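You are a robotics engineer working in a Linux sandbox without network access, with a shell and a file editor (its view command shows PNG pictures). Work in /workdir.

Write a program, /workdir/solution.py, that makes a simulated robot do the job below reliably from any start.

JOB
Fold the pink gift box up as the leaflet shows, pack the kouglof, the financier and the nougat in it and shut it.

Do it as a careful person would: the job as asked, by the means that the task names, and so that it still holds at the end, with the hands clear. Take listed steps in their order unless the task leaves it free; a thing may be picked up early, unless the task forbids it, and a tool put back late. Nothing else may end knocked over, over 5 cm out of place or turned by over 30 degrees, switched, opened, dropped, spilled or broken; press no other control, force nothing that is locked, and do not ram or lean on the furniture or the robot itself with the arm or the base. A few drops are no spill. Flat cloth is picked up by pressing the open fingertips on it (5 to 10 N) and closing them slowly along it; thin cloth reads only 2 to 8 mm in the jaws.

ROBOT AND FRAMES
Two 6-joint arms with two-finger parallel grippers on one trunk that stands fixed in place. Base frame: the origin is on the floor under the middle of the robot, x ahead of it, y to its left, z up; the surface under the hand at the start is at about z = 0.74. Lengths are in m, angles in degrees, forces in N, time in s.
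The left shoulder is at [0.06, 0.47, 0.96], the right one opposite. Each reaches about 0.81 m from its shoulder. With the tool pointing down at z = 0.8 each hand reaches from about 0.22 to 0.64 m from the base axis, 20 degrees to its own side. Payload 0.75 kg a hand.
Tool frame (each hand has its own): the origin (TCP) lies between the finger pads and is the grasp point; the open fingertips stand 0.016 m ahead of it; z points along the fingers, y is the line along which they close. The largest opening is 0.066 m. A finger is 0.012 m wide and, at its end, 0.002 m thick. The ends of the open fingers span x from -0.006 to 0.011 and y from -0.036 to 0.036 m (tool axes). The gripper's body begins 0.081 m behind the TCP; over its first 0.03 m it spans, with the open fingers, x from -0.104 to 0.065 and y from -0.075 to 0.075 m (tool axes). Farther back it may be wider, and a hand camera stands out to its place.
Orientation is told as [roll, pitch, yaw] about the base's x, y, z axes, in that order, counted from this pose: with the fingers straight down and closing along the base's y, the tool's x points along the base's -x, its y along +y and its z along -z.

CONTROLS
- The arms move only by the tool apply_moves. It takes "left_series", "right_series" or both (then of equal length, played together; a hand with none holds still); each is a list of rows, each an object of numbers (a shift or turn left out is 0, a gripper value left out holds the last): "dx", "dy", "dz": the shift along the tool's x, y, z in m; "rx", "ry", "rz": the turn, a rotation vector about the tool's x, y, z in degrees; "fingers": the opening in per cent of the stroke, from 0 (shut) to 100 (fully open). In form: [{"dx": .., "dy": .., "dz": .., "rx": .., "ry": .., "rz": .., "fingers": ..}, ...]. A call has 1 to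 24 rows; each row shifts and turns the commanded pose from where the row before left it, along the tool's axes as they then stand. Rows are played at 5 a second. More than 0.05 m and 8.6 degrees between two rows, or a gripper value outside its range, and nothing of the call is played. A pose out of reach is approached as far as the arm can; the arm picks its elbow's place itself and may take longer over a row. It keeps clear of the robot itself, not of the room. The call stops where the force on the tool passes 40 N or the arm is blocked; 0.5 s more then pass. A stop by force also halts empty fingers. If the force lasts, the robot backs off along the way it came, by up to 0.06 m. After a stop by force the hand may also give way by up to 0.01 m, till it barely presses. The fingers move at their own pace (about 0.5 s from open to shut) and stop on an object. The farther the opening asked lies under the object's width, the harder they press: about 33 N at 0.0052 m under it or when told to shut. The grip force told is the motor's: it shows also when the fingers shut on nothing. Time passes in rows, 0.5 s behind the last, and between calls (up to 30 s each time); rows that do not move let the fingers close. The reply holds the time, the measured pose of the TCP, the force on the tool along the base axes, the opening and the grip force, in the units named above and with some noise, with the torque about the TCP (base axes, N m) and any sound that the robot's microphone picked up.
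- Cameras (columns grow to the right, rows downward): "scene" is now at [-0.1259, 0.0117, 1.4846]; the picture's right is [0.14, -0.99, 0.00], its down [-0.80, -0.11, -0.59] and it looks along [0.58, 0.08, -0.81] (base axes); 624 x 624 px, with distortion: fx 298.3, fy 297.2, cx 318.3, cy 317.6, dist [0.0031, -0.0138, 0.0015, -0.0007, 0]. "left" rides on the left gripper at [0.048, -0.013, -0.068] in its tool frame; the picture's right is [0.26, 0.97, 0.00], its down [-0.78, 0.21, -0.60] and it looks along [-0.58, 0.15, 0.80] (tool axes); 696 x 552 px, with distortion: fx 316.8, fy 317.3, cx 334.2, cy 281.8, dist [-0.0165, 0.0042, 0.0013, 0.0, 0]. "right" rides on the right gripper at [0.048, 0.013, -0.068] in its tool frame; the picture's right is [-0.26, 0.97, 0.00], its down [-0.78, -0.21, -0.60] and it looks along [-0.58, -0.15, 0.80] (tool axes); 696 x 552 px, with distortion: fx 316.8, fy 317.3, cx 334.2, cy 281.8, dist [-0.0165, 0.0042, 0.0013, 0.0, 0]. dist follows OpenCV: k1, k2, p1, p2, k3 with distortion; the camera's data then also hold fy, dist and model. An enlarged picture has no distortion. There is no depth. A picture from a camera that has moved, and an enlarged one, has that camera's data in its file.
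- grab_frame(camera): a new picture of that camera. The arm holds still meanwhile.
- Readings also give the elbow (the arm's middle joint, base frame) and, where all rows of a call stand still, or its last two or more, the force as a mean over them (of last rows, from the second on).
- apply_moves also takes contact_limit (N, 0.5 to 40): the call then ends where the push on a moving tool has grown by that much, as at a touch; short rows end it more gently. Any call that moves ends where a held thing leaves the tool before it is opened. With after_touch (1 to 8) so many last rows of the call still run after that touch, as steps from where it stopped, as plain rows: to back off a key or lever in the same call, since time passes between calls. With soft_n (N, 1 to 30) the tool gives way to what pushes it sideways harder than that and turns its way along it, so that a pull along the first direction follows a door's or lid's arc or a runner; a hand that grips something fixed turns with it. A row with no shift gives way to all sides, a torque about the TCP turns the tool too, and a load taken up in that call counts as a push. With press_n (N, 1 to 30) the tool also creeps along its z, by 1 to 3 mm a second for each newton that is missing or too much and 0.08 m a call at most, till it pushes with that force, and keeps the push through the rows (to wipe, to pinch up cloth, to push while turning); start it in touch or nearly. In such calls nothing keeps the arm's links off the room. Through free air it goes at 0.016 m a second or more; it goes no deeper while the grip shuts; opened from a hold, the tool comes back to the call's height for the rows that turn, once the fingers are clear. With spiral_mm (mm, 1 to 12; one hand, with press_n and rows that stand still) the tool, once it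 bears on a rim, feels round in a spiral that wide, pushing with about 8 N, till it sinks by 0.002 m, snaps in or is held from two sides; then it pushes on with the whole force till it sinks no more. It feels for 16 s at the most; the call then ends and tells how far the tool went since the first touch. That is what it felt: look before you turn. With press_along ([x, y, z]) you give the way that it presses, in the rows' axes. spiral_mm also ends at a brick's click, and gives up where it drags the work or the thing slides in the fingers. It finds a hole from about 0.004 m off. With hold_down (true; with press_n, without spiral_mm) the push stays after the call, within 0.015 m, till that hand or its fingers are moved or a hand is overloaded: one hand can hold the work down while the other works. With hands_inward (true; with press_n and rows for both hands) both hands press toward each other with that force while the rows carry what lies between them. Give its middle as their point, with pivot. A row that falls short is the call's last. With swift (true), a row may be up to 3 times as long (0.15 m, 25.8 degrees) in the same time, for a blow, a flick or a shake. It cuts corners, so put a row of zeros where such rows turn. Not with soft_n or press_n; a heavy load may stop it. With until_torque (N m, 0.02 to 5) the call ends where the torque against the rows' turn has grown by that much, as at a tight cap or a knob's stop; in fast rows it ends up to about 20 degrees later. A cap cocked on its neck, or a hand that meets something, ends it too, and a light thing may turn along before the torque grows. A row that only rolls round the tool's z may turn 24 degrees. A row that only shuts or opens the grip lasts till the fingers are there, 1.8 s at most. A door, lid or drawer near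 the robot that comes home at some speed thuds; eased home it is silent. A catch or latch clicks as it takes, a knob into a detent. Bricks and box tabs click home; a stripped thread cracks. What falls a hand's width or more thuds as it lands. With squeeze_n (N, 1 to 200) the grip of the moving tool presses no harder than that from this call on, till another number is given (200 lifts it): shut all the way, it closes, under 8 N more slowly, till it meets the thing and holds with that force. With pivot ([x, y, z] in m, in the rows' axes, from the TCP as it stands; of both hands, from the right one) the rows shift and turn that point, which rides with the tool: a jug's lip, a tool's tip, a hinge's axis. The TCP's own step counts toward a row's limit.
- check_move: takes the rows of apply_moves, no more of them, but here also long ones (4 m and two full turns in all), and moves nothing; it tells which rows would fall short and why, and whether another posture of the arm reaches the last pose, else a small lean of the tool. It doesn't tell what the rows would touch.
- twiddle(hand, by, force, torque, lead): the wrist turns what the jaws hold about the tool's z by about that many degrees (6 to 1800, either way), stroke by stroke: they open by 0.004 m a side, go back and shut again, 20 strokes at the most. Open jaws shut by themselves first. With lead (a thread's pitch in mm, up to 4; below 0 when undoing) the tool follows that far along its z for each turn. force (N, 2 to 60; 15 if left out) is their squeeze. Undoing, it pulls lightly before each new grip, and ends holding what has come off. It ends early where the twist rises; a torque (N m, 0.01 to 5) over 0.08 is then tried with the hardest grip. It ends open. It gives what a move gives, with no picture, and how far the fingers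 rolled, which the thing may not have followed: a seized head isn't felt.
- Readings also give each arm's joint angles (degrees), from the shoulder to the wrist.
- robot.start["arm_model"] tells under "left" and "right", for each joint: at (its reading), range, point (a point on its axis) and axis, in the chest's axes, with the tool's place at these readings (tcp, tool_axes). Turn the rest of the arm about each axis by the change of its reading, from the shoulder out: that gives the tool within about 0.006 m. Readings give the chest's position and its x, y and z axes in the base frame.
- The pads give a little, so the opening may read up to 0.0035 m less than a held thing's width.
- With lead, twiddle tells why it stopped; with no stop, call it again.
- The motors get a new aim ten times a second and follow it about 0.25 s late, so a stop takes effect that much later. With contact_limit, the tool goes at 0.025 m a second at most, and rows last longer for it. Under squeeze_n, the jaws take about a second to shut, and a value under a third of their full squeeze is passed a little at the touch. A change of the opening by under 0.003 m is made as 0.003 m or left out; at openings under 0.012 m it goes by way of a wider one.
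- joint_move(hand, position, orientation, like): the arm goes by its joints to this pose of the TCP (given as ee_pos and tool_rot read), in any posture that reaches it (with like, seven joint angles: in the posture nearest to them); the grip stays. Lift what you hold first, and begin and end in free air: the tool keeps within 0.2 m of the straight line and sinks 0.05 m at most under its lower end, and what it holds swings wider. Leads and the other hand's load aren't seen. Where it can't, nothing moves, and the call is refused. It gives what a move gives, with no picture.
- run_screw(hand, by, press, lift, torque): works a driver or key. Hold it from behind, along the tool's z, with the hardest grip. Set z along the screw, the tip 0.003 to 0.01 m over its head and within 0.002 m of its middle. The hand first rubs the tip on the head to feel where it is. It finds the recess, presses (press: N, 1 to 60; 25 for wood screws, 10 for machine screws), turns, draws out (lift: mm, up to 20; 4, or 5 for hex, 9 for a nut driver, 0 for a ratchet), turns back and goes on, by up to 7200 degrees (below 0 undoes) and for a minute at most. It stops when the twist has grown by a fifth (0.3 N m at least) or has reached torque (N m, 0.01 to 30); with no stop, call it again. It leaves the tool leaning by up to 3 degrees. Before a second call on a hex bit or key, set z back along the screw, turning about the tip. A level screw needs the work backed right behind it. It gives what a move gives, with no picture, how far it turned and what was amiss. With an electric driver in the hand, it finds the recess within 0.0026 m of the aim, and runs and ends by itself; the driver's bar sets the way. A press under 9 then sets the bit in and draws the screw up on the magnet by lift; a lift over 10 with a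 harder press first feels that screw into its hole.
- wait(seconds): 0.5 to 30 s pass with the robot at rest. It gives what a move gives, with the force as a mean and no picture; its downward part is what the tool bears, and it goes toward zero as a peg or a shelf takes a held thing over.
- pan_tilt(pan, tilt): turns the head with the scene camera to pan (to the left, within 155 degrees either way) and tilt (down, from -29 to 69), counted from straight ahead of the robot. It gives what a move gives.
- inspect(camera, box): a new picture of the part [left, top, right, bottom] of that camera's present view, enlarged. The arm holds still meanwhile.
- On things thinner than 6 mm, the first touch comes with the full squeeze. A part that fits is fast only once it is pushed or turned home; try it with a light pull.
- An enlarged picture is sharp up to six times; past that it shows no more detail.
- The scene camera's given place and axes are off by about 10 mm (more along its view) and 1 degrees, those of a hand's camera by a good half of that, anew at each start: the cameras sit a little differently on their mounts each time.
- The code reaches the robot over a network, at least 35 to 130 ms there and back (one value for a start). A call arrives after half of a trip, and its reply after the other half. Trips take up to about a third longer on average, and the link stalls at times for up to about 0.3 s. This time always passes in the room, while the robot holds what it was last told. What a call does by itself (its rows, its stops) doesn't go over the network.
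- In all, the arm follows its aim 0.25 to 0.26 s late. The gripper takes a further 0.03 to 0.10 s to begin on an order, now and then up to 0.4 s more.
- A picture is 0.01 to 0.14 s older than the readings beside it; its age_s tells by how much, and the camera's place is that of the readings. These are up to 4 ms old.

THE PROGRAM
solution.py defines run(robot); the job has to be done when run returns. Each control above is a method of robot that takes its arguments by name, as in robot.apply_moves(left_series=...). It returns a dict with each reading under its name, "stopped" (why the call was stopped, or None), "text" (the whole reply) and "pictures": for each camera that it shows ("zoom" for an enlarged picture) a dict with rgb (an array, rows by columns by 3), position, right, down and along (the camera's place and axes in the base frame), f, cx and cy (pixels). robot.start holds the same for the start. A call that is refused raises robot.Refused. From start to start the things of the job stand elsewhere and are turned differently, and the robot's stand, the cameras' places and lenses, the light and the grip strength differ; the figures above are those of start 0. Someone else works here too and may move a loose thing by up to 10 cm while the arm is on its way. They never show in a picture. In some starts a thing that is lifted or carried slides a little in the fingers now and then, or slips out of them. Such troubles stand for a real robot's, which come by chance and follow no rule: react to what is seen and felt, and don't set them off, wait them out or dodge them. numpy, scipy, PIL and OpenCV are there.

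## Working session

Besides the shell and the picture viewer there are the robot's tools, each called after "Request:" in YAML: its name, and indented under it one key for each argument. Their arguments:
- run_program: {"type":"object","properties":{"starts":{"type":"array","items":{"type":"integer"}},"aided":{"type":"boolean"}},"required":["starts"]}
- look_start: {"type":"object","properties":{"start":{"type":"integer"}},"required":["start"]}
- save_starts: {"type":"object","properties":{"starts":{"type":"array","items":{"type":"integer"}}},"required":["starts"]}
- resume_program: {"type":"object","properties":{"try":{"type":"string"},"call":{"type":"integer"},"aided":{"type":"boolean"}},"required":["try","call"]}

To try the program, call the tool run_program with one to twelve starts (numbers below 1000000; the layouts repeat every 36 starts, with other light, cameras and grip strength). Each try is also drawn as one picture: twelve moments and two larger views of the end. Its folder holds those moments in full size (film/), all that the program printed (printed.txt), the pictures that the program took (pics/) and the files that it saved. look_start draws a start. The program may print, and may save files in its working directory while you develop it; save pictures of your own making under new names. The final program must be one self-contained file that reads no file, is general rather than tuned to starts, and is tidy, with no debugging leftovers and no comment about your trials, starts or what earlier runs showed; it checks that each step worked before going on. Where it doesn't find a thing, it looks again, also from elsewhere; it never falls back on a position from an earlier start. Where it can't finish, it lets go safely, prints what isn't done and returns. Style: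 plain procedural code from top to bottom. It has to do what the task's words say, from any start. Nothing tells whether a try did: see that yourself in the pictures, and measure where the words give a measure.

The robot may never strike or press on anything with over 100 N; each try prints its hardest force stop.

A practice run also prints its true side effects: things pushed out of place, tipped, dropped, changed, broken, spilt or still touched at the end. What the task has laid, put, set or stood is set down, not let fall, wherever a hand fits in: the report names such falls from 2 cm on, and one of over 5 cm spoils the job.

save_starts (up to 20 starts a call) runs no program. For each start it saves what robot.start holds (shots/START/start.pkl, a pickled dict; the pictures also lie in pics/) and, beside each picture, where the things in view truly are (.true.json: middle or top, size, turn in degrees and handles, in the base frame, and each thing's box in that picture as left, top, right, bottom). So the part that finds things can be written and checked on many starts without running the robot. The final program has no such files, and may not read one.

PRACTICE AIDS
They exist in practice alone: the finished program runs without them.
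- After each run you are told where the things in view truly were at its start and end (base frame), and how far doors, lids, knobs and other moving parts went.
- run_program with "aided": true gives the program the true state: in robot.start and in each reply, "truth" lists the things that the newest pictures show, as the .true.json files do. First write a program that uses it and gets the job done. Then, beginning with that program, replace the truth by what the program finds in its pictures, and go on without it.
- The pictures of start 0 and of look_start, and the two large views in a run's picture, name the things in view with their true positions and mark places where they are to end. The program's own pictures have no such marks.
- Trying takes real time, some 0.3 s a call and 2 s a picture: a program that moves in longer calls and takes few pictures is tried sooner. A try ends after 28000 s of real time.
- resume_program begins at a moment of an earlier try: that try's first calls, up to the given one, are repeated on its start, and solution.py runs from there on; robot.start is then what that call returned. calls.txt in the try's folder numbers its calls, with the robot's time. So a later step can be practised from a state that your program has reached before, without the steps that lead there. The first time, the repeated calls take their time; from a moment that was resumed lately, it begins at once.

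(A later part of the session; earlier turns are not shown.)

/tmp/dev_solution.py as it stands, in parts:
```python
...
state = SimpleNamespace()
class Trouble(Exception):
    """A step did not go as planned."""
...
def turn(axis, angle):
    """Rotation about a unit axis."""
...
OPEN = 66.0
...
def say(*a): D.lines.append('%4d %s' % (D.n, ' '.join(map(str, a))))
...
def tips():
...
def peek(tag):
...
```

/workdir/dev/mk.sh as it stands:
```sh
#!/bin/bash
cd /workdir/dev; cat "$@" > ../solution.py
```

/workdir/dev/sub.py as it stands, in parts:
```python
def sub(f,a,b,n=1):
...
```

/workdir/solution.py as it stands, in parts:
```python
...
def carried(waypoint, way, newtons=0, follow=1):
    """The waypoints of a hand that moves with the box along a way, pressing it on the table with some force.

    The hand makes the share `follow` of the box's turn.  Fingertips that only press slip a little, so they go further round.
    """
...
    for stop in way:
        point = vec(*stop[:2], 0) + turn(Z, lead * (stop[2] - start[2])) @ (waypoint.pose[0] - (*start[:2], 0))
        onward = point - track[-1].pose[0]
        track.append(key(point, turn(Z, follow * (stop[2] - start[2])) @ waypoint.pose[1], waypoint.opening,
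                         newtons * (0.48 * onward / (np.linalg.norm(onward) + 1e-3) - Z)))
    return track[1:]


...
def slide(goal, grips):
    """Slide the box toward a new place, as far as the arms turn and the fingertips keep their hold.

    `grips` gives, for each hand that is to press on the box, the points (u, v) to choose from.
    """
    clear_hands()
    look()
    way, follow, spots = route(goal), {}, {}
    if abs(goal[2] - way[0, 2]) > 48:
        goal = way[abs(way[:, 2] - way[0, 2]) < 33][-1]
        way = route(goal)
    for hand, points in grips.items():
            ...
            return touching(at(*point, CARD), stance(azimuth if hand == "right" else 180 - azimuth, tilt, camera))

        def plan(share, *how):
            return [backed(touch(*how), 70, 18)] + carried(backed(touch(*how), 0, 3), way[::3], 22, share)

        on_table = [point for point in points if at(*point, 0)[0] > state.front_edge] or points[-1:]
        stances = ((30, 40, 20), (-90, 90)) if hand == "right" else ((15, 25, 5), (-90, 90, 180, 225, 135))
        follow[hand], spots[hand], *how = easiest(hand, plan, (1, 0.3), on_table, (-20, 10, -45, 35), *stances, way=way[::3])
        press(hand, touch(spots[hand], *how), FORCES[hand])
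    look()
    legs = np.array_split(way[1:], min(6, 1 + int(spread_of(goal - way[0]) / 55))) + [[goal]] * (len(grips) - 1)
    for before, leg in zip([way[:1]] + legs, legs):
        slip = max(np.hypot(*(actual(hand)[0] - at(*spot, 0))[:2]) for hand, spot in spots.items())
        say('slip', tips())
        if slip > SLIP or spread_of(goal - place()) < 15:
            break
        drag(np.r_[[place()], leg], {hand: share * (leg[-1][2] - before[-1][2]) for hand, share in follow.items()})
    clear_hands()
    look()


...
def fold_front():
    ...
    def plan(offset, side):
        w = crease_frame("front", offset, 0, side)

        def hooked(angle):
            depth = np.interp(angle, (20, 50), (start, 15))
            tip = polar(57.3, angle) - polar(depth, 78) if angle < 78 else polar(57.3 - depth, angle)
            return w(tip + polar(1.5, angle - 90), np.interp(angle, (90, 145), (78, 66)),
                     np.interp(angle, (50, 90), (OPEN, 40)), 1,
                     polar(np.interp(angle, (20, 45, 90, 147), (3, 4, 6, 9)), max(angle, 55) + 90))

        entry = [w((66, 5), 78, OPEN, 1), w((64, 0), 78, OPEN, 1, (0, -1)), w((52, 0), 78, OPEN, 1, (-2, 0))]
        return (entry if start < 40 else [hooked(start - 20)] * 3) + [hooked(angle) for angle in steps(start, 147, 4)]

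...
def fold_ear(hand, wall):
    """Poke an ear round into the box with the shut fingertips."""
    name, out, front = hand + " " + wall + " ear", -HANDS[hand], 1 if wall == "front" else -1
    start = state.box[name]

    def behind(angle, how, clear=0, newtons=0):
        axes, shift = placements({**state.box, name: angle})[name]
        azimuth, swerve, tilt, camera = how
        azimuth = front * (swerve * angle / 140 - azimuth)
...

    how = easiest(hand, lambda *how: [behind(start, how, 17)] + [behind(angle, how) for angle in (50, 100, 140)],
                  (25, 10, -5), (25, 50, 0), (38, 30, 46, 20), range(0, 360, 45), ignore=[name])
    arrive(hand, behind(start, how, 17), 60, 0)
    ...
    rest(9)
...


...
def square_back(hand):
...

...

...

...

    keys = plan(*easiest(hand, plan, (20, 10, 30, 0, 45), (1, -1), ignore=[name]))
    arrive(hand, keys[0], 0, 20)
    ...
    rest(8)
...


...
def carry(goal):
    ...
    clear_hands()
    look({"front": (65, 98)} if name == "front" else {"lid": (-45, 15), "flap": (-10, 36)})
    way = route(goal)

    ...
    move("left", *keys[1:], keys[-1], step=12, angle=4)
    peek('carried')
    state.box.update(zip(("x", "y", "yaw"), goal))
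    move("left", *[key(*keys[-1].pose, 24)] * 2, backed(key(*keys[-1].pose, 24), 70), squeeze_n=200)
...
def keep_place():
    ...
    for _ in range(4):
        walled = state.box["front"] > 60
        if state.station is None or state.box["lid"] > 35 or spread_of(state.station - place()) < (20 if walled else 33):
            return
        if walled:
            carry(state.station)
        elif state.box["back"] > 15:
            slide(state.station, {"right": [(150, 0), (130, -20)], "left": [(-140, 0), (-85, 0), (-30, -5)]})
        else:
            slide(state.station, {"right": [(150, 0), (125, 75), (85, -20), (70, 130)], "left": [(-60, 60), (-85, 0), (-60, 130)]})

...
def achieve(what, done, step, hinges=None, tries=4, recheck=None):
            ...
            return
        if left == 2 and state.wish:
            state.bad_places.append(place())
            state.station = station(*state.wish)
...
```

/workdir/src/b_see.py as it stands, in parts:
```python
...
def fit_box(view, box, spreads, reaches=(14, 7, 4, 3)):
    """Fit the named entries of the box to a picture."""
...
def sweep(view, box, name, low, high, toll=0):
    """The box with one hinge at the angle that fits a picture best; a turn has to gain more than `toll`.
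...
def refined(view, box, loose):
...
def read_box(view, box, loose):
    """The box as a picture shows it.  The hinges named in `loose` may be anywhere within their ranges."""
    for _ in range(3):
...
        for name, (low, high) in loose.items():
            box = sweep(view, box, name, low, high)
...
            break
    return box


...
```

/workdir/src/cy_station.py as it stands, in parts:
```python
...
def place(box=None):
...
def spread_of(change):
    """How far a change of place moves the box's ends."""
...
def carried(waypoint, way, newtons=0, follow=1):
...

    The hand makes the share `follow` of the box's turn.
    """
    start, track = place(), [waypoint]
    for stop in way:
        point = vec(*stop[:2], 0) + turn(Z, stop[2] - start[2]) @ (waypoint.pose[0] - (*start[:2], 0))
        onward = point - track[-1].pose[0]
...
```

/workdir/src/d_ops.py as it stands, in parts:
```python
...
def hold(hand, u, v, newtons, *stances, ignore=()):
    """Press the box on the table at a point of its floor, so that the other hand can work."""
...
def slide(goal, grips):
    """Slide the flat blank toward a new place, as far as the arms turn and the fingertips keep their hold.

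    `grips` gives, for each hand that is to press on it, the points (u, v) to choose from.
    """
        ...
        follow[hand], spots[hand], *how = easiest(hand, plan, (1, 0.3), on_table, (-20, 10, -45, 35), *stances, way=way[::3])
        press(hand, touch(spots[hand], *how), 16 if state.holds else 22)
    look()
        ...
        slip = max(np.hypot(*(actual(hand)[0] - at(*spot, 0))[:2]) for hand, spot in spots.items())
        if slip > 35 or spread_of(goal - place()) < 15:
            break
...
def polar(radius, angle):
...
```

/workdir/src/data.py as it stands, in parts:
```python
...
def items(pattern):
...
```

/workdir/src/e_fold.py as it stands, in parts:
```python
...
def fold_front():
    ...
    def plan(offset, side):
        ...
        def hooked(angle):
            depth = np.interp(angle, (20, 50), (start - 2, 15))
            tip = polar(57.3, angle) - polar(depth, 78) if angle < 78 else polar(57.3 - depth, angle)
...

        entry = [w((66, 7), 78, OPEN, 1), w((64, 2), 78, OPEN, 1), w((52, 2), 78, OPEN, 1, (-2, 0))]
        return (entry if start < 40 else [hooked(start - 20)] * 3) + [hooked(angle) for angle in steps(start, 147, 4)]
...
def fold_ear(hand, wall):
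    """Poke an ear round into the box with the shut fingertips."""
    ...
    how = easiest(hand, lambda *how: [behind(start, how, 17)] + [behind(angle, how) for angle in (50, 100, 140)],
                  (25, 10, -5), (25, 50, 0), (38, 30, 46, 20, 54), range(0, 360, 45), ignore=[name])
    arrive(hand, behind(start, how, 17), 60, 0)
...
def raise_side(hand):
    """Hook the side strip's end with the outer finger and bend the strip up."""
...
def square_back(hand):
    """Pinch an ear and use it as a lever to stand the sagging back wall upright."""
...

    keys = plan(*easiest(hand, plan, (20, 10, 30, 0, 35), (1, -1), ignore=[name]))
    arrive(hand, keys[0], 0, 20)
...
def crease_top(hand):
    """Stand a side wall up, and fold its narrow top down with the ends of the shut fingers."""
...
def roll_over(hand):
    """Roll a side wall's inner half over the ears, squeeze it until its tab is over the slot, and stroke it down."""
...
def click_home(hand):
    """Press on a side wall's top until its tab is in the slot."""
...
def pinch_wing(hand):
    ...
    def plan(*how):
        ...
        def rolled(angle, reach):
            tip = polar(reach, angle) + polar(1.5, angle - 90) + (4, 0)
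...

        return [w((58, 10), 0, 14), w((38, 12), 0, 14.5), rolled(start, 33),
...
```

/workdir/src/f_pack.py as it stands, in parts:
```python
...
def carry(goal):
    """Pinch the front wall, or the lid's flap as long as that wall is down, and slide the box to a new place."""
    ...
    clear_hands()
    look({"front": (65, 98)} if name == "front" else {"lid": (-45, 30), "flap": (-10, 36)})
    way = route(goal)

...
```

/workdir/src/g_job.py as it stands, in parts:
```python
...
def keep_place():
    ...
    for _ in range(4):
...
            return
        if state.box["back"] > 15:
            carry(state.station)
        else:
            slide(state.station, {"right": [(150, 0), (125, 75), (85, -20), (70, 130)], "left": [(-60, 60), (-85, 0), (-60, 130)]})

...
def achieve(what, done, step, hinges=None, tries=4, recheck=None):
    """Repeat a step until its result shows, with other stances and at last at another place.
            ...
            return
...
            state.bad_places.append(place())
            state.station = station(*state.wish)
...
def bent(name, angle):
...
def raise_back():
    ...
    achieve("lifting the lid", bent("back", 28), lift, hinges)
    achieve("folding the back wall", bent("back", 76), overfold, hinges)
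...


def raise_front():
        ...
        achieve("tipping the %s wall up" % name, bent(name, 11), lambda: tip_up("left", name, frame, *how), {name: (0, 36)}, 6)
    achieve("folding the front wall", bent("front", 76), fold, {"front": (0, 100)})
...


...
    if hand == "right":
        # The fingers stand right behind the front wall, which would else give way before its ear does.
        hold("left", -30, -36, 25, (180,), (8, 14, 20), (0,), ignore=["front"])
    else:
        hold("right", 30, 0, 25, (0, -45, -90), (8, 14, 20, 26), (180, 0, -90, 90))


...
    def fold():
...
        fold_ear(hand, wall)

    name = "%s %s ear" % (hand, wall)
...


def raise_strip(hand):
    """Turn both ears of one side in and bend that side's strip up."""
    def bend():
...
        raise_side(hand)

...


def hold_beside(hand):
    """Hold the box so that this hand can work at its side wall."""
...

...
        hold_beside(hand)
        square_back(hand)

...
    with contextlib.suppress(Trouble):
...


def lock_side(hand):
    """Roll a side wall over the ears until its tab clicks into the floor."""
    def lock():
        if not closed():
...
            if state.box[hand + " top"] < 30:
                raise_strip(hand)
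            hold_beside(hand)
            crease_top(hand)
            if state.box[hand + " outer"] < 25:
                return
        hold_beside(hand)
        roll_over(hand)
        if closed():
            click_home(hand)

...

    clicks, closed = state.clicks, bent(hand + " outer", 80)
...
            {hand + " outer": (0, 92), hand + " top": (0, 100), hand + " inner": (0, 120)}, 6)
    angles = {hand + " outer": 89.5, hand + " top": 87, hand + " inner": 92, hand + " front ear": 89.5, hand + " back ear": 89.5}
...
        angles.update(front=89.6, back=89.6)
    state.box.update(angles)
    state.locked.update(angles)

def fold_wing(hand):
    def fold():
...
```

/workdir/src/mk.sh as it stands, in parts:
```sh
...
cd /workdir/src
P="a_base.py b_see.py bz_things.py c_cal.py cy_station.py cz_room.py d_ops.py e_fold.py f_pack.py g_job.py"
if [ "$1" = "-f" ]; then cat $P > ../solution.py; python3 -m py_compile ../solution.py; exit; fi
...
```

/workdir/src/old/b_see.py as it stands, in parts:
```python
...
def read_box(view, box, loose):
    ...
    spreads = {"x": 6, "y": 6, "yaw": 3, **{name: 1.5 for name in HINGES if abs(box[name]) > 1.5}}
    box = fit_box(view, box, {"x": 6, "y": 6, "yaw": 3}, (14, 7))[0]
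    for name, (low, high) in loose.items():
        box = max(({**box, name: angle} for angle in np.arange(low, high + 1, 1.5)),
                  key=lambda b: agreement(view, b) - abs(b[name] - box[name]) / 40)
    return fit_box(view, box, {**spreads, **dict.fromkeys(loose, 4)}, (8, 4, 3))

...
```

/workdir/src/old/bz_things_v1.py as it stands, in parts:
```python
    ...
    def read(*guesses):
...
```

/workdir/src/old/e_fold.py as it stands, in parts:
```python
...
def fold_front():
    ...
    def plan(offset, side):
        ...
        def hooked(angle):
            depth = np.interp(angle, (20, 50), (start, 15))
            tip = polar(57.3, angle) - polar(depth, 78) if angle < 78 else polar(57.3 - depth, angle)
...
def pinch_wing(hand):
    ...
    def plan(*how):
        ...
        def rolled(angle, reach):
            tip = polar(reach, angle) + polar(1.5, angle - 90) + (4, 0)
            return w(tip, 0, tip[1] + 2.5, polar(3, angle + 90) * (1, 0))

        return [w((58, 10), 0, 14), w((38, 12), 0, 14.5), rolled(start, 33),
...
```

Request:
resume_program:
  try: "105_start54"
  call: 242
  aided: true

```text
start 54: the program ran to its end; ended at 403 s after 13 calls; force stops 0; side effects: none; picture: runs/107_start54/film.png
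truly, at the start (base frame, m): pink gift box middle [0.353, 0.27, 0.741], turned -114.0 degrees; kouglof middle [0.333, -0.068, 0.755], turned -97.0 degrees; pink gift box inside top [0.357, 0.269, 0.743], turned -114.0 degrees; financier middle [0.412, -0.077, 0.753], turned -97.0 degrees; nougat middle [0.492, -0.086, 0.754], turned -97.0 degrees; pink gift box left outer wall middle [0.41, 0.396, 0.741], turned to -0.0 degrees (shut 90.0, open 0.0); pink gift box left wall top middle [0.423, 0.425, 0.741], turned to -0.0 degrees (shut 90.0, open 0.0); pink gift box left back ear middle [0.478, 0.354, 0.741], turned to 0.0 degrees (shut 90.0, open 0.0); pink gift box left inner wall middle [0.436, 0.454, 0.741], turned to -0.0 degrees (shut 90.0, open 0.0); pink gift box left front ear middle [0.333, 0.419, 0.741], turned to -0.0 degrees (shut 90.0, open 0.0); pink gift box back wall middle [0.427, 0.237, 0.741], turned to -0.0 degrees (shut 90.0, open 0.0); pink gift box left lid wing middle [0.547, 0.313, 0.741], turned to 0.0 degrees (shut 90.0, open 0.0); pink gift box front wall middle [0.28, 0.303, 0.741], turned to 0.0 degrees (shut 90.0, open 0.0); gold cake dish middle [0.412, -0.077, 0.744], turned -97.0 degrees; pink gift box lid middle [0.499, 0.205, 0.741], turned to -0.0 degrees (shut 90.0, open 0.0); pink gift box right inner wall middle [0.271, 0.086, 0.741], turned to 0.0 degrees (shut 90.0, open 0.0)
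truly, at the end (base frame, m): pink gift box middle [0.375, 0.243, 0.741], turned -107.0 degrees; kouglof middle [0.333, -0.068, 0.755], turned -97.0 degrees; pink gift box inside top [0.379, 0.242, 0.743], turned -107.0 degrees; financier middle [0.412, -0.077, 0.753], turned -97.0 degrees; nougat middle [0.492, -0.086, 0.754], turned -97.0 degrees; pink gift box left front ear middle [0.338, 0.388, 0.742], turned to 0.3 degrees (shut 90.0, open 0.0); pink gift box left lid wing middle [0.483, 0.333, 0.844], turned to 0.1 degrees (shut 90.0, open 0.0); pink gift box left outer wall middle [0.416, 0.374, 0.742], turned to 0.3 degrees (shut 90.0, open 0.0); pink gift box left wall top middle [0.426, 0.405, 0.742], turned to 0.0 degrees (shut 90.0, open 0.0); pink gift box left inner wall middle [0.436, 0.435, 0.742], turned to 0.0 degrees (shut 90.0, open 0.0); pink gift box front wall middle [0.299, 0.267, 0.742], turned to 0.1 degrees (shut 90.0, open 0.0); pink gift box tuck flap middle [0.473, 0.212, 0.914], turned to 16.7 degrees (shut 90.0, open 0.0); pink gift box lid middle [0.447, 0.22, 0.844], turned to -24.8 degrees (shut 90.0, open 0.0); twine spool middle [0.415, -0.29, 0.757], turned -180.0 degrees; pink gift box left back ear middle [0.474, 0.342, 0.769], turned to -32.6 degrees (shut 90.0, open 0.0); pink gift box back wall middle [0.425, 0.227, 0.771], turned to 88.2 degrees (shut 90.0, open 0.0)
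truly, parts that move: pink gift box left outer wall turns from 90 (shut) to 0 (open) degrees: -0 at the start, -0 to 0.3 on the way, 0.3 at the end; pink gift box left wall top turns from 90 (shut) to 0 (open) degrees: -0 at the start, -0 to -0 on the way, 0 at the end; pink gift box left back ear turns from 90 (shut) to 0 (open) degrees: 0 at the start, -32.6 to 0 on the way, -32.6 at the end; pink gift box left inner wall turns from 90 (shut) to 0 (open) degrees: -0 at the start, -0 to -0 on the way, 0 at the end; pink gift box left front ear turns from 90 (shut) to 0 (open) degrees: -0 at the start, -0 to 0.3 on the way, 0.3 at the end; pink gift box back wall turns from 90 (shut) to 0 (open) degrees: -0 at the start, -0 to 89.9 on the way, 88.2 at the end; pink gift box left lid wing turns from 90 (shut) to 0 (open) degrees: 0 at the start, 0 to 0.1 on the way, 0.1 at the end; pink gift box front wall turns from 90 (shut) to 0 (open) degrees: 0 at the start, 0 to 0.1 on the way, 0.1 at the end
    start  
carry [ 380.  240. -107.]
    look (302 223 -60) back 90 lid -26 flap 16 lbe -33 rbe -34 | q 0.97 
    grip l[-40 98 171 e 0 -1 -2 F 1 -0 2 g2]
    carried (375 243 -107)  l[64 170 172 e -1 -0 -1 F -5 -3 -1 g2]
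    end (375 243 -107)
```

Request:
resume_program:
  try: "105_start46"
  call: 198
  aided: true

```text
start 46: the program ran to its end; ended at 340 s after 14 calls; force stops 1, the hardest at 40 N; side effects: none; picture: runs/108_start46/film.png
truly, at the start (base frame, m): pink gift box middle [0.218, 0.032, 0.741], turned -80.0 degrees; kouglof middle [0.492, -0.294, 0.755], turned 64.0 degrees; pink gift box inside top [0.221, 0.033, 0.743], turned -80.0 degrees; financier middle [0.42, -0.259, 0.753], turned 64.0 degrees; nougat middle [0.348, -0.224, 0.754], turned 64.0 degrees; pink gift box back wall middle [0.297, 0.046, 0.741], turned to -0.0 degrees (shut 90.0, open 0.0); pink gift box right back ear middle [0.318, -0.08, 0.741], turned to 0.0 degrees (shut 90.0, open 0.0); pink gift box lid middle [0.375, 0.06, 0.741], turned to -0.0 degrees (shut 90.0, open 0.0); pink gift box right outer wall middle [0.242, -0.104, 0.741], turned to -0.0 degrees (shut 90.0, open 0.0); pink gift box right lid wing middle [0.395, -0.057, 0.741], turned to 0.0 degrees (shut 90.0, open 0.0); pink gift box right wall top middle [0.247, -0.135, 0.741], turned to -0.0 degrees (shut 90.0, open 0.0); pink gift box right inner wall middle [0.253, -0.166, 0.741], turned to -0.0 degrees (shut 90.0, open 0.0); pink gift box left back ear middle [0.273, 0.171, 0.741], turned to 0.0 degrees (shut 90.0, open 0.0); pink gift box tuck flap middle [0.449, 0.073, 0.741], turned to -0.0 degrees (shut 90.0, open 0.0); twine spool middle [0.435, -0.44, 0.757], turned 180.0 degrees; pink gift box left lid wing middle [0.354, 0.176, 0.741], turned to 0.0 degrees (shut 90.0, open 0.0)
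truly, at the end (base frame, m): pink gift box middle [0.378, 0.156, 0.741], turned -107.0 degrees; kouglof middle [0.492, -0.294, 0.755], turned 64.0 degrees; pink gift box inside top [0.382, 0.155, 0.743], turned -107.0 degrees; financier middle [0.42, -0.259, 0.753], turned 64.0 degrees; nougat middle [0.348, -0.224, 0.754], turned 64.0 degrees; twine spool middle [0.315, -0.44, 0.757], turned 180.0 degrees; twine spool middle [0.435, -0.44, 0.757], turned 180.0 degrees; pink gift box left front ear middle [0.34, 0.301, 0.742], turned to 0.1 degrees (shut 90.0, open 0.0); slate platter middle [0.385, 0.52, 0.743], turned -90.0 degrees; pink gift box left inner wall middle [0.438, 0.348, 0.742], turned to -0.0 degrees (shut 90.0, open 0.0); pink gift box left lid wing middle [0.488, 0.246, 0.845], turned to 0.0 degrees (shut 90.0, open 0.0); pink gift box left wall top middle [0.428, 0.318, 0.742], turned to -0.0 degrees (shut 90.0, open 0.0); pink gift box left outer wall middle [0.419, 0.287, 0.742], turned to 0.1 degrees (shut 90.0, open 0.0); gold cake dish middle [0.42, -0.259, 0.744], turned 64.0 degrees; pink gift box left back ear middle [0.476, 0.257, 0.768], turned to -24.5 degrees (shut 90.0, open 0.0); pink gift box front wall middle [0.302, 0.179, 0.742], turned to 1.1 degrees (shut 90.0, open 0.0)
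truly, parts that move: pink gift box back wall turns from 90 (shut) to 0 (open) degrees: -0 at the start, -0 to 151.9 on the way, 85.2 at the end; pink gift box right back ear turns from 90 (shut) to 0 (open) degrees: 0 at the start, -48.1 to 0.1 on the way, -24.5 at the end; pink gift box lid turns from 90 (shut) to 0 (open) degrees: -0 at the start, -44.7 to 13.7 on the way, -21 at the end; pink gift box right outer wall turns from 90 (shut) to 0 (open) degrees: -0 at the start, -0 to 1.3 on the way, 0 at the end; pink gift box right lid wing turns from 90 (shut) to 0 (open) degrees: 0 at the start, -4 to 0 on the way, -0.7 at the end; pink gift box right wall top turns from 90 (shut) to 0 (open) degrees: -0 at the start, -0 to 0.4 on the way, 0.3 at the end; pink gift box right inner wall turns from 90 (shut) to 0 (open) degrees: -0 at the start, -0 to -0 on the way, -0 at the end; pink gift box left back ear turns from 90 (shut) to 0 (open) degrees: 0 at the start, -48.1 to 0.1 on the way, -24.5 at the end
    start  
carry [ 380.  160. -107.]
    look (271 195 -60) back 88 lid -21 flap 17 lbe -24 rbe -25 | q 0.97 
    grip l[-40 96 173 e -1 -1 -1 F -1 1 1 g2]
    carried (378 156 -107 tilt 1)  l[130 170 174 e 0 -2 -0 F -7 -3 -2 g2]
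    end (378 156 -107)
```

```bash
cd /workdir/src; cat > /tmp/e1.py <<'EOF'
exec(open('/tmp/sub.py').read())
sub('f_pack.py',"""    peek('carried')
""","")
sub('f_pack.py','''{"lid": (-45, 15), "flap": (-10, 36)})
    way''','''{"lid": (-45, 30), "flap": (-10, 36)})
    way''')
# slide
sub('d_ops.py',"""        say('slip', tips())
""","")
sub('d_ops.py','slip > SLIP or','slip > 35 or')
sub('d_ops.py','FORCES[hand])','16 if state.holds else 22)')
sub('d_ops.py','''    """Slide the box toward a new place, as far''','''    """Slide the flat blank toward a new place, as far''')
sub('d_ops.py','''that is to press on the box, the points''','''that is to press on it, the points''')
sub('cy_station.py','''    The hand makes the share `follow` of the box's turn.  Fingertips that only press slip a little, so they go further round.
    """
    start, track, lead = place(), [waypoint], LEAD if newtons else 1
''','''    The hand makes the share `follow` of the box's turn.
    """
    start, track = place(), [waypoint]
''')
sub('cy_station.py','turn(Z, lead * (stop[2] - start[2]))','turn(Z, stop[2] - start[2])')
# vision
sub('b_see.py','''    box = fit_box(view, box, {"x": 6, "y": 6, "yaw": 3}, (14, 7))
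    for name, (low, high) in loose.items():
        box = sweep(view, box, name, low, high)
    return refined(view, box, loose)
''','''    for _ in range(3):
        box = rough = fit_box(view, box, {"x": 6, "y": 6, "yaw": 3}, (14, 7))
        for name, (low, high) in loose.items():
            box = sweep(view, box, name, low, high)
        box = refined(view, box, loose)
        if spread_of(place(box) - place(rough)) < 6:
            break
    return box
''')
# folds
sub('e_fold.py','''            return w(tip, 0, tip[1] + 2.5, polar(3, angle + 90) * (1, 0))
''','''            behind_lid = np.interp(angle, (55, 80, 115, 140), (2.5, 8, 8, 2.5))
            return w(tip, 0, tip[1] + behind_lid, polar(3, angle + 90) * (1, 0))
''')
sub('e_fold.py','(20, 50), (start, 15))','(20, 50), (start - 2, 15))')
sub('e_fold.py','[w((66, 5), 78, OPEN, 1), w((64, 0), 78, OPEN, 1, (0, -1)), w((52, 0), 78, OPEN, 1, (-2, 0))]','[w((66, 7), 78, OPEN, 1), w((64, 2), 78, OPEN, 1), w((52, 2), 78, OPEN, 1, (-2, 0))]')
sub('e_fold.py','(38, 30, 46, 20), range','(38, 30, 46, 20, 54), range')
sub('e_fold.py','(20, 10, 30, 0, 45), (1, -1)','(20, 10, 30, 0, 35), (1, -1)')
# job
sub('g_job.py','''        walled = state.box["front"] > 60
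        if state.station is None or state.box["lid"] > 35 or spread_of(state.station - place()) < (20 if walled else 33):
            return
        if walled:
            carry(state.station)
        elif state.box["back"] > 15:
            slide(state.station, {"right": [(150, 0), (130, -20)], "left": [(-140, 0), (-85, 0), (-30, -5)]})
        else:
''','''        leeway = 20 if state.box["front"] > 60 else 33
        if state.station is None or state.box["lid"] > 35 or spread_of(state.station - place()) < leeway:
            return
        if state.box["back"] > 15:
            carry(state.station)
        else:
''')
sub('g_job.py','''        if left == 2 and state.wish:
''','''        if any(state.box[wall] < 50 for wall in state.standing):
            raise Trouble("a wall has fallen back")
        if left == 2 < tries and state.wish:
''')
sub('g_job.py','''    achieve("folding the back wall", bent("back", 76), overfold, hinges)
''','''    achieve("folding the back wall", bent("back", 76), overfold, hinges)
    state.standing.add("back")
''')
sub('g_job.py','''fold, {"front": (0, 100)})
''','''fold, {"front": (0, 100)})
    state.standing.add("front")
''')
s=open('g_job.py').read()
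a,b=s.index('def raise_strip('),s.index('def hold_beside(')
s=s[:a]+'''def hold_opposite(hand):
    """Hold the box so that this hand can work at the ears and the strip of its side."""
    if hand == "right":
        # The fingers stand right behind the front wall, which would else give way before its ear does.
        hold("left", -30, -36, 25, (180,), (8, 14, 20), (0,), ignore=["front"])
    else:
        hold("right", 30, 0, 25, (0, -45, -90), (8, 14, 20, 26), (180, 0, -90, 90))


def turn_ear(hand, wall):
    def fold():
        hold_opposite(hand)
        fold_ear(hand, wall)

    name = "%s %s ear" % (hand, wall)
    achieve("folding the " + name, bent(name, 66), fold, {name: (-30, 105)})


def raise_strip(hand):
    """Turn both ears of one side in and bend that side's strip up."""
    def bend():
        hold_opposite(hand)
        raise_side(hand)

    turn_ear(hand, "front")
    turn_ear(hand, "back")
    achieve("raising the %s side" % hand, bent(hand + " outer", 22), bend, {hand + " outer": (0, 60), hand + " inner": (0, 70)})


'''+s[b:]
a,b=s.index('def lock_side('),s.index('def fold_wing(')
s=s[:a]+'''def stand_back_wall():
    """Try to stand the back wall upright by either ear, since the ears of a sagging wall stand in the side walls' way."""
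    def square():
        hand = next(hands) if state.box["right inner"] < 55 else "left"
        turn_ear(hand, "back")
        hold_beside(hand)
        square_back(hand)

    hands = iter(("right", "left"))
    with contextlib.suppress(Trouble):
        achieve("standing the back wall up", bent("back", 84), square, {"back": (60, 100)}, 2)


def lock_side(hand):
    """Roll a side wall over the ears until its tab clicks into the floor."""
    def lock():
        if not closed():
            if not state.locked:
                stand_back_wall()
            if state.box[hand + " top"] < 30:
                raise_strip(hand)
            hold_beside(hand)
            crease_top(hand)
            if state.box[hand + " outer"] < 25:
                return
        hold_beside(hand)
        roll_over(hand)
        if closed():
            click_home(hand)

    def locked():
        return hand + " outer" in state.locked or state.clicks > clicks and closed()

    clicks, closed = state.clicks, bent(hand + " outer", 80)
    achieve("locking the %s wall" % hand, locked, lock,
            {hand + " outer": (0, 92), hand + " top": (0, 100), hand + " inner": (0, 120)}, 6)
    angles = {hand + " outer": 89.5, hand + " top": 87, hand + " inner": 92, hand + " front ear": 89.5, hand + " back ear": 89.5}
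    if hand == "left":
        angles.update(front=89.6, back=89.6)
    state.box.update(angles)
    state.locked.update(angles)


'''+s[b:]
open('g_job.py','w').write(s)
EOF
python3 /tmp/e1.py; grep -n "def begin" -A16 *.py | grep -v "^dry\|^v1" | cut -c1-170; sed -n '/^def run/,$p' g_job.py
```

```text
c_cal.py:107:def begin(robot):
c_cal.py-108-    state.robot, state.reading, state.shots = robot, robot.start, []
c_cal.py-109-    state.carrying, state.holds, state.clicks, state.locked = None, {}, 0, set()
c_cal.py-110-    state.wish, state.station, state.bad_places, state.choices, state.bad_choices = None, None, [], [], []
c_cal.py-111-    state.arms = {hand: SimpleNamespace(offset=np.zeros(6), opening=OPEN, idle=0, held_at=0) for hand in HANDS}
c_cal.py-112-    for hand in HANDS:
c_cal.py-113-        resume_from_here(hand)
c_cal.py-114-    state.mounts = {camera: np.zeros(6) for camera in MOUNT_SPREAD}
c_cal.py-115-    play({hand: swing(hand, park_key(hand)) for hand in HANDS})
--
def run(robot):
    try:
        begin(robot)
        get_ready()
        raise_back()
        raise_front()
        work_at((365, 140, -93))
        raise_strip("right")
        work_at((330, 110, -81))
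        lock_side("right")
        work_at((330, 110, -97))
        raise_strip("left")
        lock_side("left")
        fold_wing("left")
        fold_wing("right")
        work_at((315, 50, -42), (3, 1.5, 1.5), 35, np.inf)
        pack_cakes()
        work_at((335, 110, -85))
        shut_box()
    except (Trouble, robot.Refused) as trouble:
        print("The job is not done: %s." % trouble)
        withdraw()
```

```bash
cd /workdir/src; ls; wc -l *.py; cat mk.sh; cat dbg.py
```

```text
a_base.py
b_see.py
bz_things.py
c_cal.py
chk.py
cy_station.py
cz_room.py
d_ops.py
data.py
data2.py
dbg.py
dry.py
dry20.sh
e_fold.py
ex.sh
exn.py
f_pack.py
g_job.py
lay.py
mk.sh
mv.py
off.py
old
remark.py
smap.py
sum.py
t.sh
tr.sh
v1.py
vw.py
   323 a_base.py
   406 b_see.py
   134 bz_things.py
   115 c_cal.py
    36 chk.py
    79 cy_station.py
   116 cz_room.py
   190 d_ops.py
    16 data.py
    17 data2.py
   137 dbg.py
    61 dry.py
   376 e_fold.py
    12 exn.py
   230 f_pack.py
   284 g_job.py
    22 lay.py
    14 mv.py
     4 off.py
    16 remark.py
    23 smap.py
    19 sum.py
    11 v1.py
    13 vw.py
  2654 total
#!/bin/bash
# mk.sh [-f] | [-r RUNDIR MARK] [python statements]
cd /workdir/src
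P="a_base.py b_see.py bz_things.py c_cal.py cy_station.py cz_room.py d_ops.py e_fold.py f_pack.py g_job.py"
if [ "$1" = "-f" ]; then cat $P > ../solution.py; python3 -m py_compile ../solution.py; exit; fi
R="RESUME = None"
if [ "$1" = "-r" ]; then d=$(ls -d /workdir/runs/$2* | head -1); R="RESUME = '$(cat $d/mark_$3.txt)'"; grep "MARK $3 " $d/trace.txt; shift 3; fi
{ cat $P; echo; echo "SOURCE_RUN = '''$(sed -n '/^def run(robot)/,/except (Trouble/p' g_job.py | sed '1,2d;$d')'''"; cat dbg.py; echo "$R"; echo "$@"; } > ../solution.py
python3 -m py_compile ../solution.py


# ---- development aids
import pickle, base64, zlib, time, traceback, inspect as _inspect
np.set_printoptions(linewidth=200, suppress=True, precision=1)
D = SimpleNamespace(n=0, log=[], views=[], truth={}, last=[], t0=time.time(), shown={}, off=None, stack=[], trace=set(), cheat=False, lines=[], part=0, dry=False, tb=None)
def say(*a): D.lines.append('%4d %s' % (D.n, ' '.join(map(str, a))))
_print = print
def print(*a): say('PRINT', *a); _print('#%d' % D.n, *a)
_call = call
def call(name, **arguments):
    r = _call(name, **arguments); D.n += 1
    if r.get('pictures'):
        D.last = r.get('truth', [])
        for t in D.last: D.truth[t['name'].replace('pink gift box ', '')] = t
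    if name == 'apply_moves':
        D.log.append((D.n, list(D.stack), [k[:-7] for k in arguments if k.endswith('_series')], {h: (a.command, a.aim, a.push, a.way.copy(), a.sag.copy(), a.offset.copy(), a.opening) for h, a in state.arms.items()},
                      {k: v for k, v in r.items() if k not in ('pictures', 'truth', 'text')}))
    for l in r['text'].split('\n'):
        if 'heard' in l: say('   ', l[:120])
    if r.get('stopped'): say('    STOP', r['stopped'][:160])
    return r
_as_view = as_view
def as_view(picture, camera):
    p = {**picture, 'rgb': cv2.imencode('.jpg', picture['rgb'][..., ::-1], [cv2.IMWRITE_JPEG_QUALITY, 96, cv2.IMWRITE_JPEG_SAMPLING_FACTOR, cv2.IMWRITE_JPEG_SAMPLING_FACTOR_444])[1]}
    D.views.append((D.n, camera, p, {k: x for k, x in state.reading.items() if k not in ('pictures', 'truth', 'text')}, dict(getattr(state, 'box', {})), D.last, dict(state.mounts), {h: a.offset for h, a in state.arms.items()}))
    return _as_view(picture, camera)
def dump():
    pickle.dump((D.log, D.views), open('log%02d.pkl' % D.part, 'wb')); D.part += 1; D.log, D.views = [], []
    open('trace.txt', 'w').write('\n'.join(D.lines) + '\n')
def mark(name):
    s = {k: v for k, v in vars(state).items() if k not in ('robot', 'reading', 'shots')}
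    if 'overview' in s: s['overview'] = SimpleNamespace(**{**vars(s['overview']), 'rgb': np.zeros((624, 1, 1), 'u1'), 'colours': None})
    open('mark_%s.txt' % name, 'w').write(base64.b64encode(zlib.compress(pickle.dumps((D.n, s, D.off, name)))).decode())
    say('MARK', name, 'call', D.n, 'clock', state.reading.get('clock'), 'real %.0f' % (time.time() - D.t0))
def restore(robot):
    text = RESUME if RESUME != 1 else RESUMES[min(RESUMES, key=lambda t: abs(t - (robot.start.get('clock') or robot.wait(seconds=0.5)['clock'])))]
    D.n, s, D.off, name = pickle.loads(zlib.decompress(base64.b64decode(text)))
    state.locked = set(); vars(state).update(wish=None, bad_places=[], choices=[], bad_choices=[]); vars(state).update(s); [vars(a).setdefault('held_at',0) for a in state.arms.values()]; state.robot = robot; state.shots = []; state.reading = robot.start
    if 'left_ee_pos' not in robot.start: call('wait', seconds=0.5)
    return name
NAMES = {'front wall': 'front', 'back wall': 'back', 'tuck flap': 'flap'}
for _s in ('left', 'right'): NAMES.update({_s + ' outer wall': _s + ' outer', _s + ' wall top': _s + ' top', _s + ' inner wall': _s + ' inner', _s + ' lid wing': _s + ' wing'})
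def truth_box(last=None, box=None):
    b = dict(box if box is not None else state.box); last = D.last if last is None else last
    for t in last:
        n = t['name'].replace('pink gift box ', '')
        if n == 'pink gift box': b['x'], b['y'], b['yaw'], b['tilt'] = t['centre'][0] * 1000, t['centre'][1] * 1000, t['yaw'], t['tilt']
        if 'now' in t and NAMES.get(n, n) in PANELS: b[NAMES.get(n, n)] = t['now']
    return b
def abbr(h): return ''.join(w[0] for w in h.split()) if ' ' in h else h
def short(b):
    ch = [h for h in HINGES if abs(D.shown.get(h, 0) - b[h]) > 2.5]; D.shown.update({h: b[h] for h in ch})
    return '(%.0f %.0f %.0f%s) ' % (b['x'], b['y'], b['yaw'], ' tilt %s' % b['tilt'] if b.get('tilt') else '') + ' '.join('%s %.0f' % (abbr(h), b[h]) for h in ch)
def tips():
    B = turn(Z, state.box['yaw']); out = []
    for h, a in state.arms.items():
        if a.aim[0][2] < TABLE + 230:
            p = actual(h)[0]; f = lambda v: '%.0f %.0f %.0f' % tuple(B.T @ v)
            out.append('%s[%s e %s F %s g%.0f]' % (h[0], f(p - at(0, 0, 0)), f(p - a.aim[0]), f(force(h)), gap(h)))
    return ' '.join(out)
def peek(tag):
    if D.truth: close_up(np.vstack(corners(state.box)), 40); D.tb = truth_box(box=D.tb)
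    say('   ', tag, short(D.tb) if D.truth else '', tips())
_look = look
def look(loose=None, *alt, **o):
    _look(loose, *alt, **o); b = state.box
    if not D.truth: return say('    look', short(b), 'q %.2f' % state.support)
    t = D.tb = truth_box(box=D.tb)
    if D.off is None: D.off = place() - place(t)
    e = place() - place(t) - D.off
    fresh = truth_box(box={})
    bad = [h for h in HINGES if h in fresh and abs(b[h] - t[h]) > (5 if h in (loose or ()) else 9)]
    if loose or bad or spread_of(e) > 7 or state.support < 0.7:
        say('    look', short(t), '| q %.2f' % state.support, 'E %s' % e if spread_of(e) > 7 else '', *['%s %.0f!%.0f' % (abbr(h), b[h], t[h]) for h in bad])
    if D.cheat:
        b.update({h: t[h] for h in bad if abs(b[h] - t[h]) > 10})
        if spread_of(e) > 18: b.update(zip(('x', 'y', 'yaw'), place(t) + D.off))
MN = ['q1', 'q2', 'q3', 'q4', 'q5', 'q6', 'plat', 'table', 'things', 'other', 'box']
def note(hand, what, keys, cloud, tips, limit, moved=()):
    m = np.min([margins(hand, k, c, tips, c is cloud) for k, c in zip(keys, [cloud] * (len(keys) - len(moved)) + list(moved))], axis=0)
    bad = ' '.join('%s %.0f' % (n, v) for n, v in zip(MN, m) if v < limit)
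    if bad: say('    plan', hand[0], what, '|', bad)
_easiest = easiest
def easiest(hand, plan, *choices, **o):
    best = _easiest(hand, plan, *choices, **o); keys = plan(*best); cloud = box_points(o.get('folds'), o.get('ignore', ()))
    note(hand, str(best).replace(' ', ''), keys, cloud, 22, 5, [box_points(dict(zip(("x", "y", "yaw"), s)), o.get('ignore', ())) for s in o.get('way', ())])
    return best
_play = play
def play(paths, **o):
    caller = _inspect.stack(0)[1].function
    if caller == 'travel':
        for h, rows in paths.items(): note(h, 'travel', rows, box_points(), 0, -1)
    _play(paths, **o)
    if caller == 'move' and D.stack and D.stack[-1] in D.trace and _inspect.stack(0)[2].function == D.stack[-1]: (wall(next(iter(paths)), 'L') if D.stack[-1] in ('crease_top', 'roll_over', 'click_home') else 0, D.stack[-1] in ('crease_top', 'roll_over', 'click_home')) [1] or peek('L%d' % (_inspect.stack(0)[2].lineno - globals()['_' + D.stack[-1]].__code__.co_firstlineno))
_rest = rest
def rest(seconds): _rest(seconds); D.dry or peek('peak')
def wrapped(name):
    f = globals()['_' + name] = globals()[name]
    def g(*a, **k):
        D.dry or D.stack or mark('c%d' % D.n) or D.lines.pop()
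        say('  ' * len(D.stack) + name, *[np.round(x) if isinstance(x, np.ndarray) else x for x in a[:3] if isinstance(x, (str, int, np.ndarray))]); D.stack.append(name)
        try: return f(*a, **k)
        finally: D.stack.pop()
    globals()[name] = g
for _n in 'calibrate slide carry tip_up lift_lid overfold_back fold_front fold_ear raise_side square_back crease_top roll_over click_home bend_wing pinch_wing bend_flap pack shut_lid press_lid withdraw'.split(): wrapped(_n)
_press = press
def press(hand, *a): _press(hand, *a); say('    pressed', tips())
_grip = grip
def grip(hand, n): _grip(hand, n); say('    grip', tips())
_find_cake = find_cake
def find_cake(name):
    c = _find_cake(name); t = D.truth.get(name)
    say('    cake', name, 'q %.2f' % c.quality, np.round(c.foot[:2]), c.yaw, t and (t['centre'], t['yaw'], t['tilt'])); return c
STAGES = [l.strip() for l in SOURCE_RUN.split('\n')]
def run(robot):
    try:
        first = 0
        if RESUME: restore(robot); first = state.stage
        if EXP:
            try: exec(EXP, globals())
            finally: _print('\n'.join(l[5:] for l in D.lines if 'MARK' not in l)[-QUIET:])
            return
        for i in range(first, min(len(STAGES), LAST)):
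            state.stage, state.robot = i, robot
            if i: say('==', i, STAGES[i]); D.dry or (mark('s%d' % i), dump())
            exec(STAGES[i], globals(), {'robot': robot})
        print('END', state.reading.get('clock'), 'real %.0f' % (time.time() - D.t0))
    except Trouble as trouble:
        print('NOT DONE stage', state.stage, trouble); D.dry or withdraw()
    except Exception:
        print(traceback.format_exc()[-700:])
    finally: D.dry or (mark('end'), dump())
LAST, EXP, QUIET = 99, None, 1
def wall(hand, tag=''):
    close_up(np.vstack(corners(state.box)), 40); t = D.tb = truth_box(box=D.tb); o, p, i = [t[hand + n] for n in (' outer', ' top', ' inner')]
    say(tag, '%.1f %.1f %.1f' % (o, p, i), 'tab %.1f %.1f' % tuple(chain_point((58.1, o), (6.9, p), (58.3, i)) * (-1, 1) + (0, 1.5)), 'ears %.0f %.0f' % (t[hand + ' front ear'], t[hand + ' back ear']), re.search(hand[0] + r'\[.*?\]|$', tips())[0])
```

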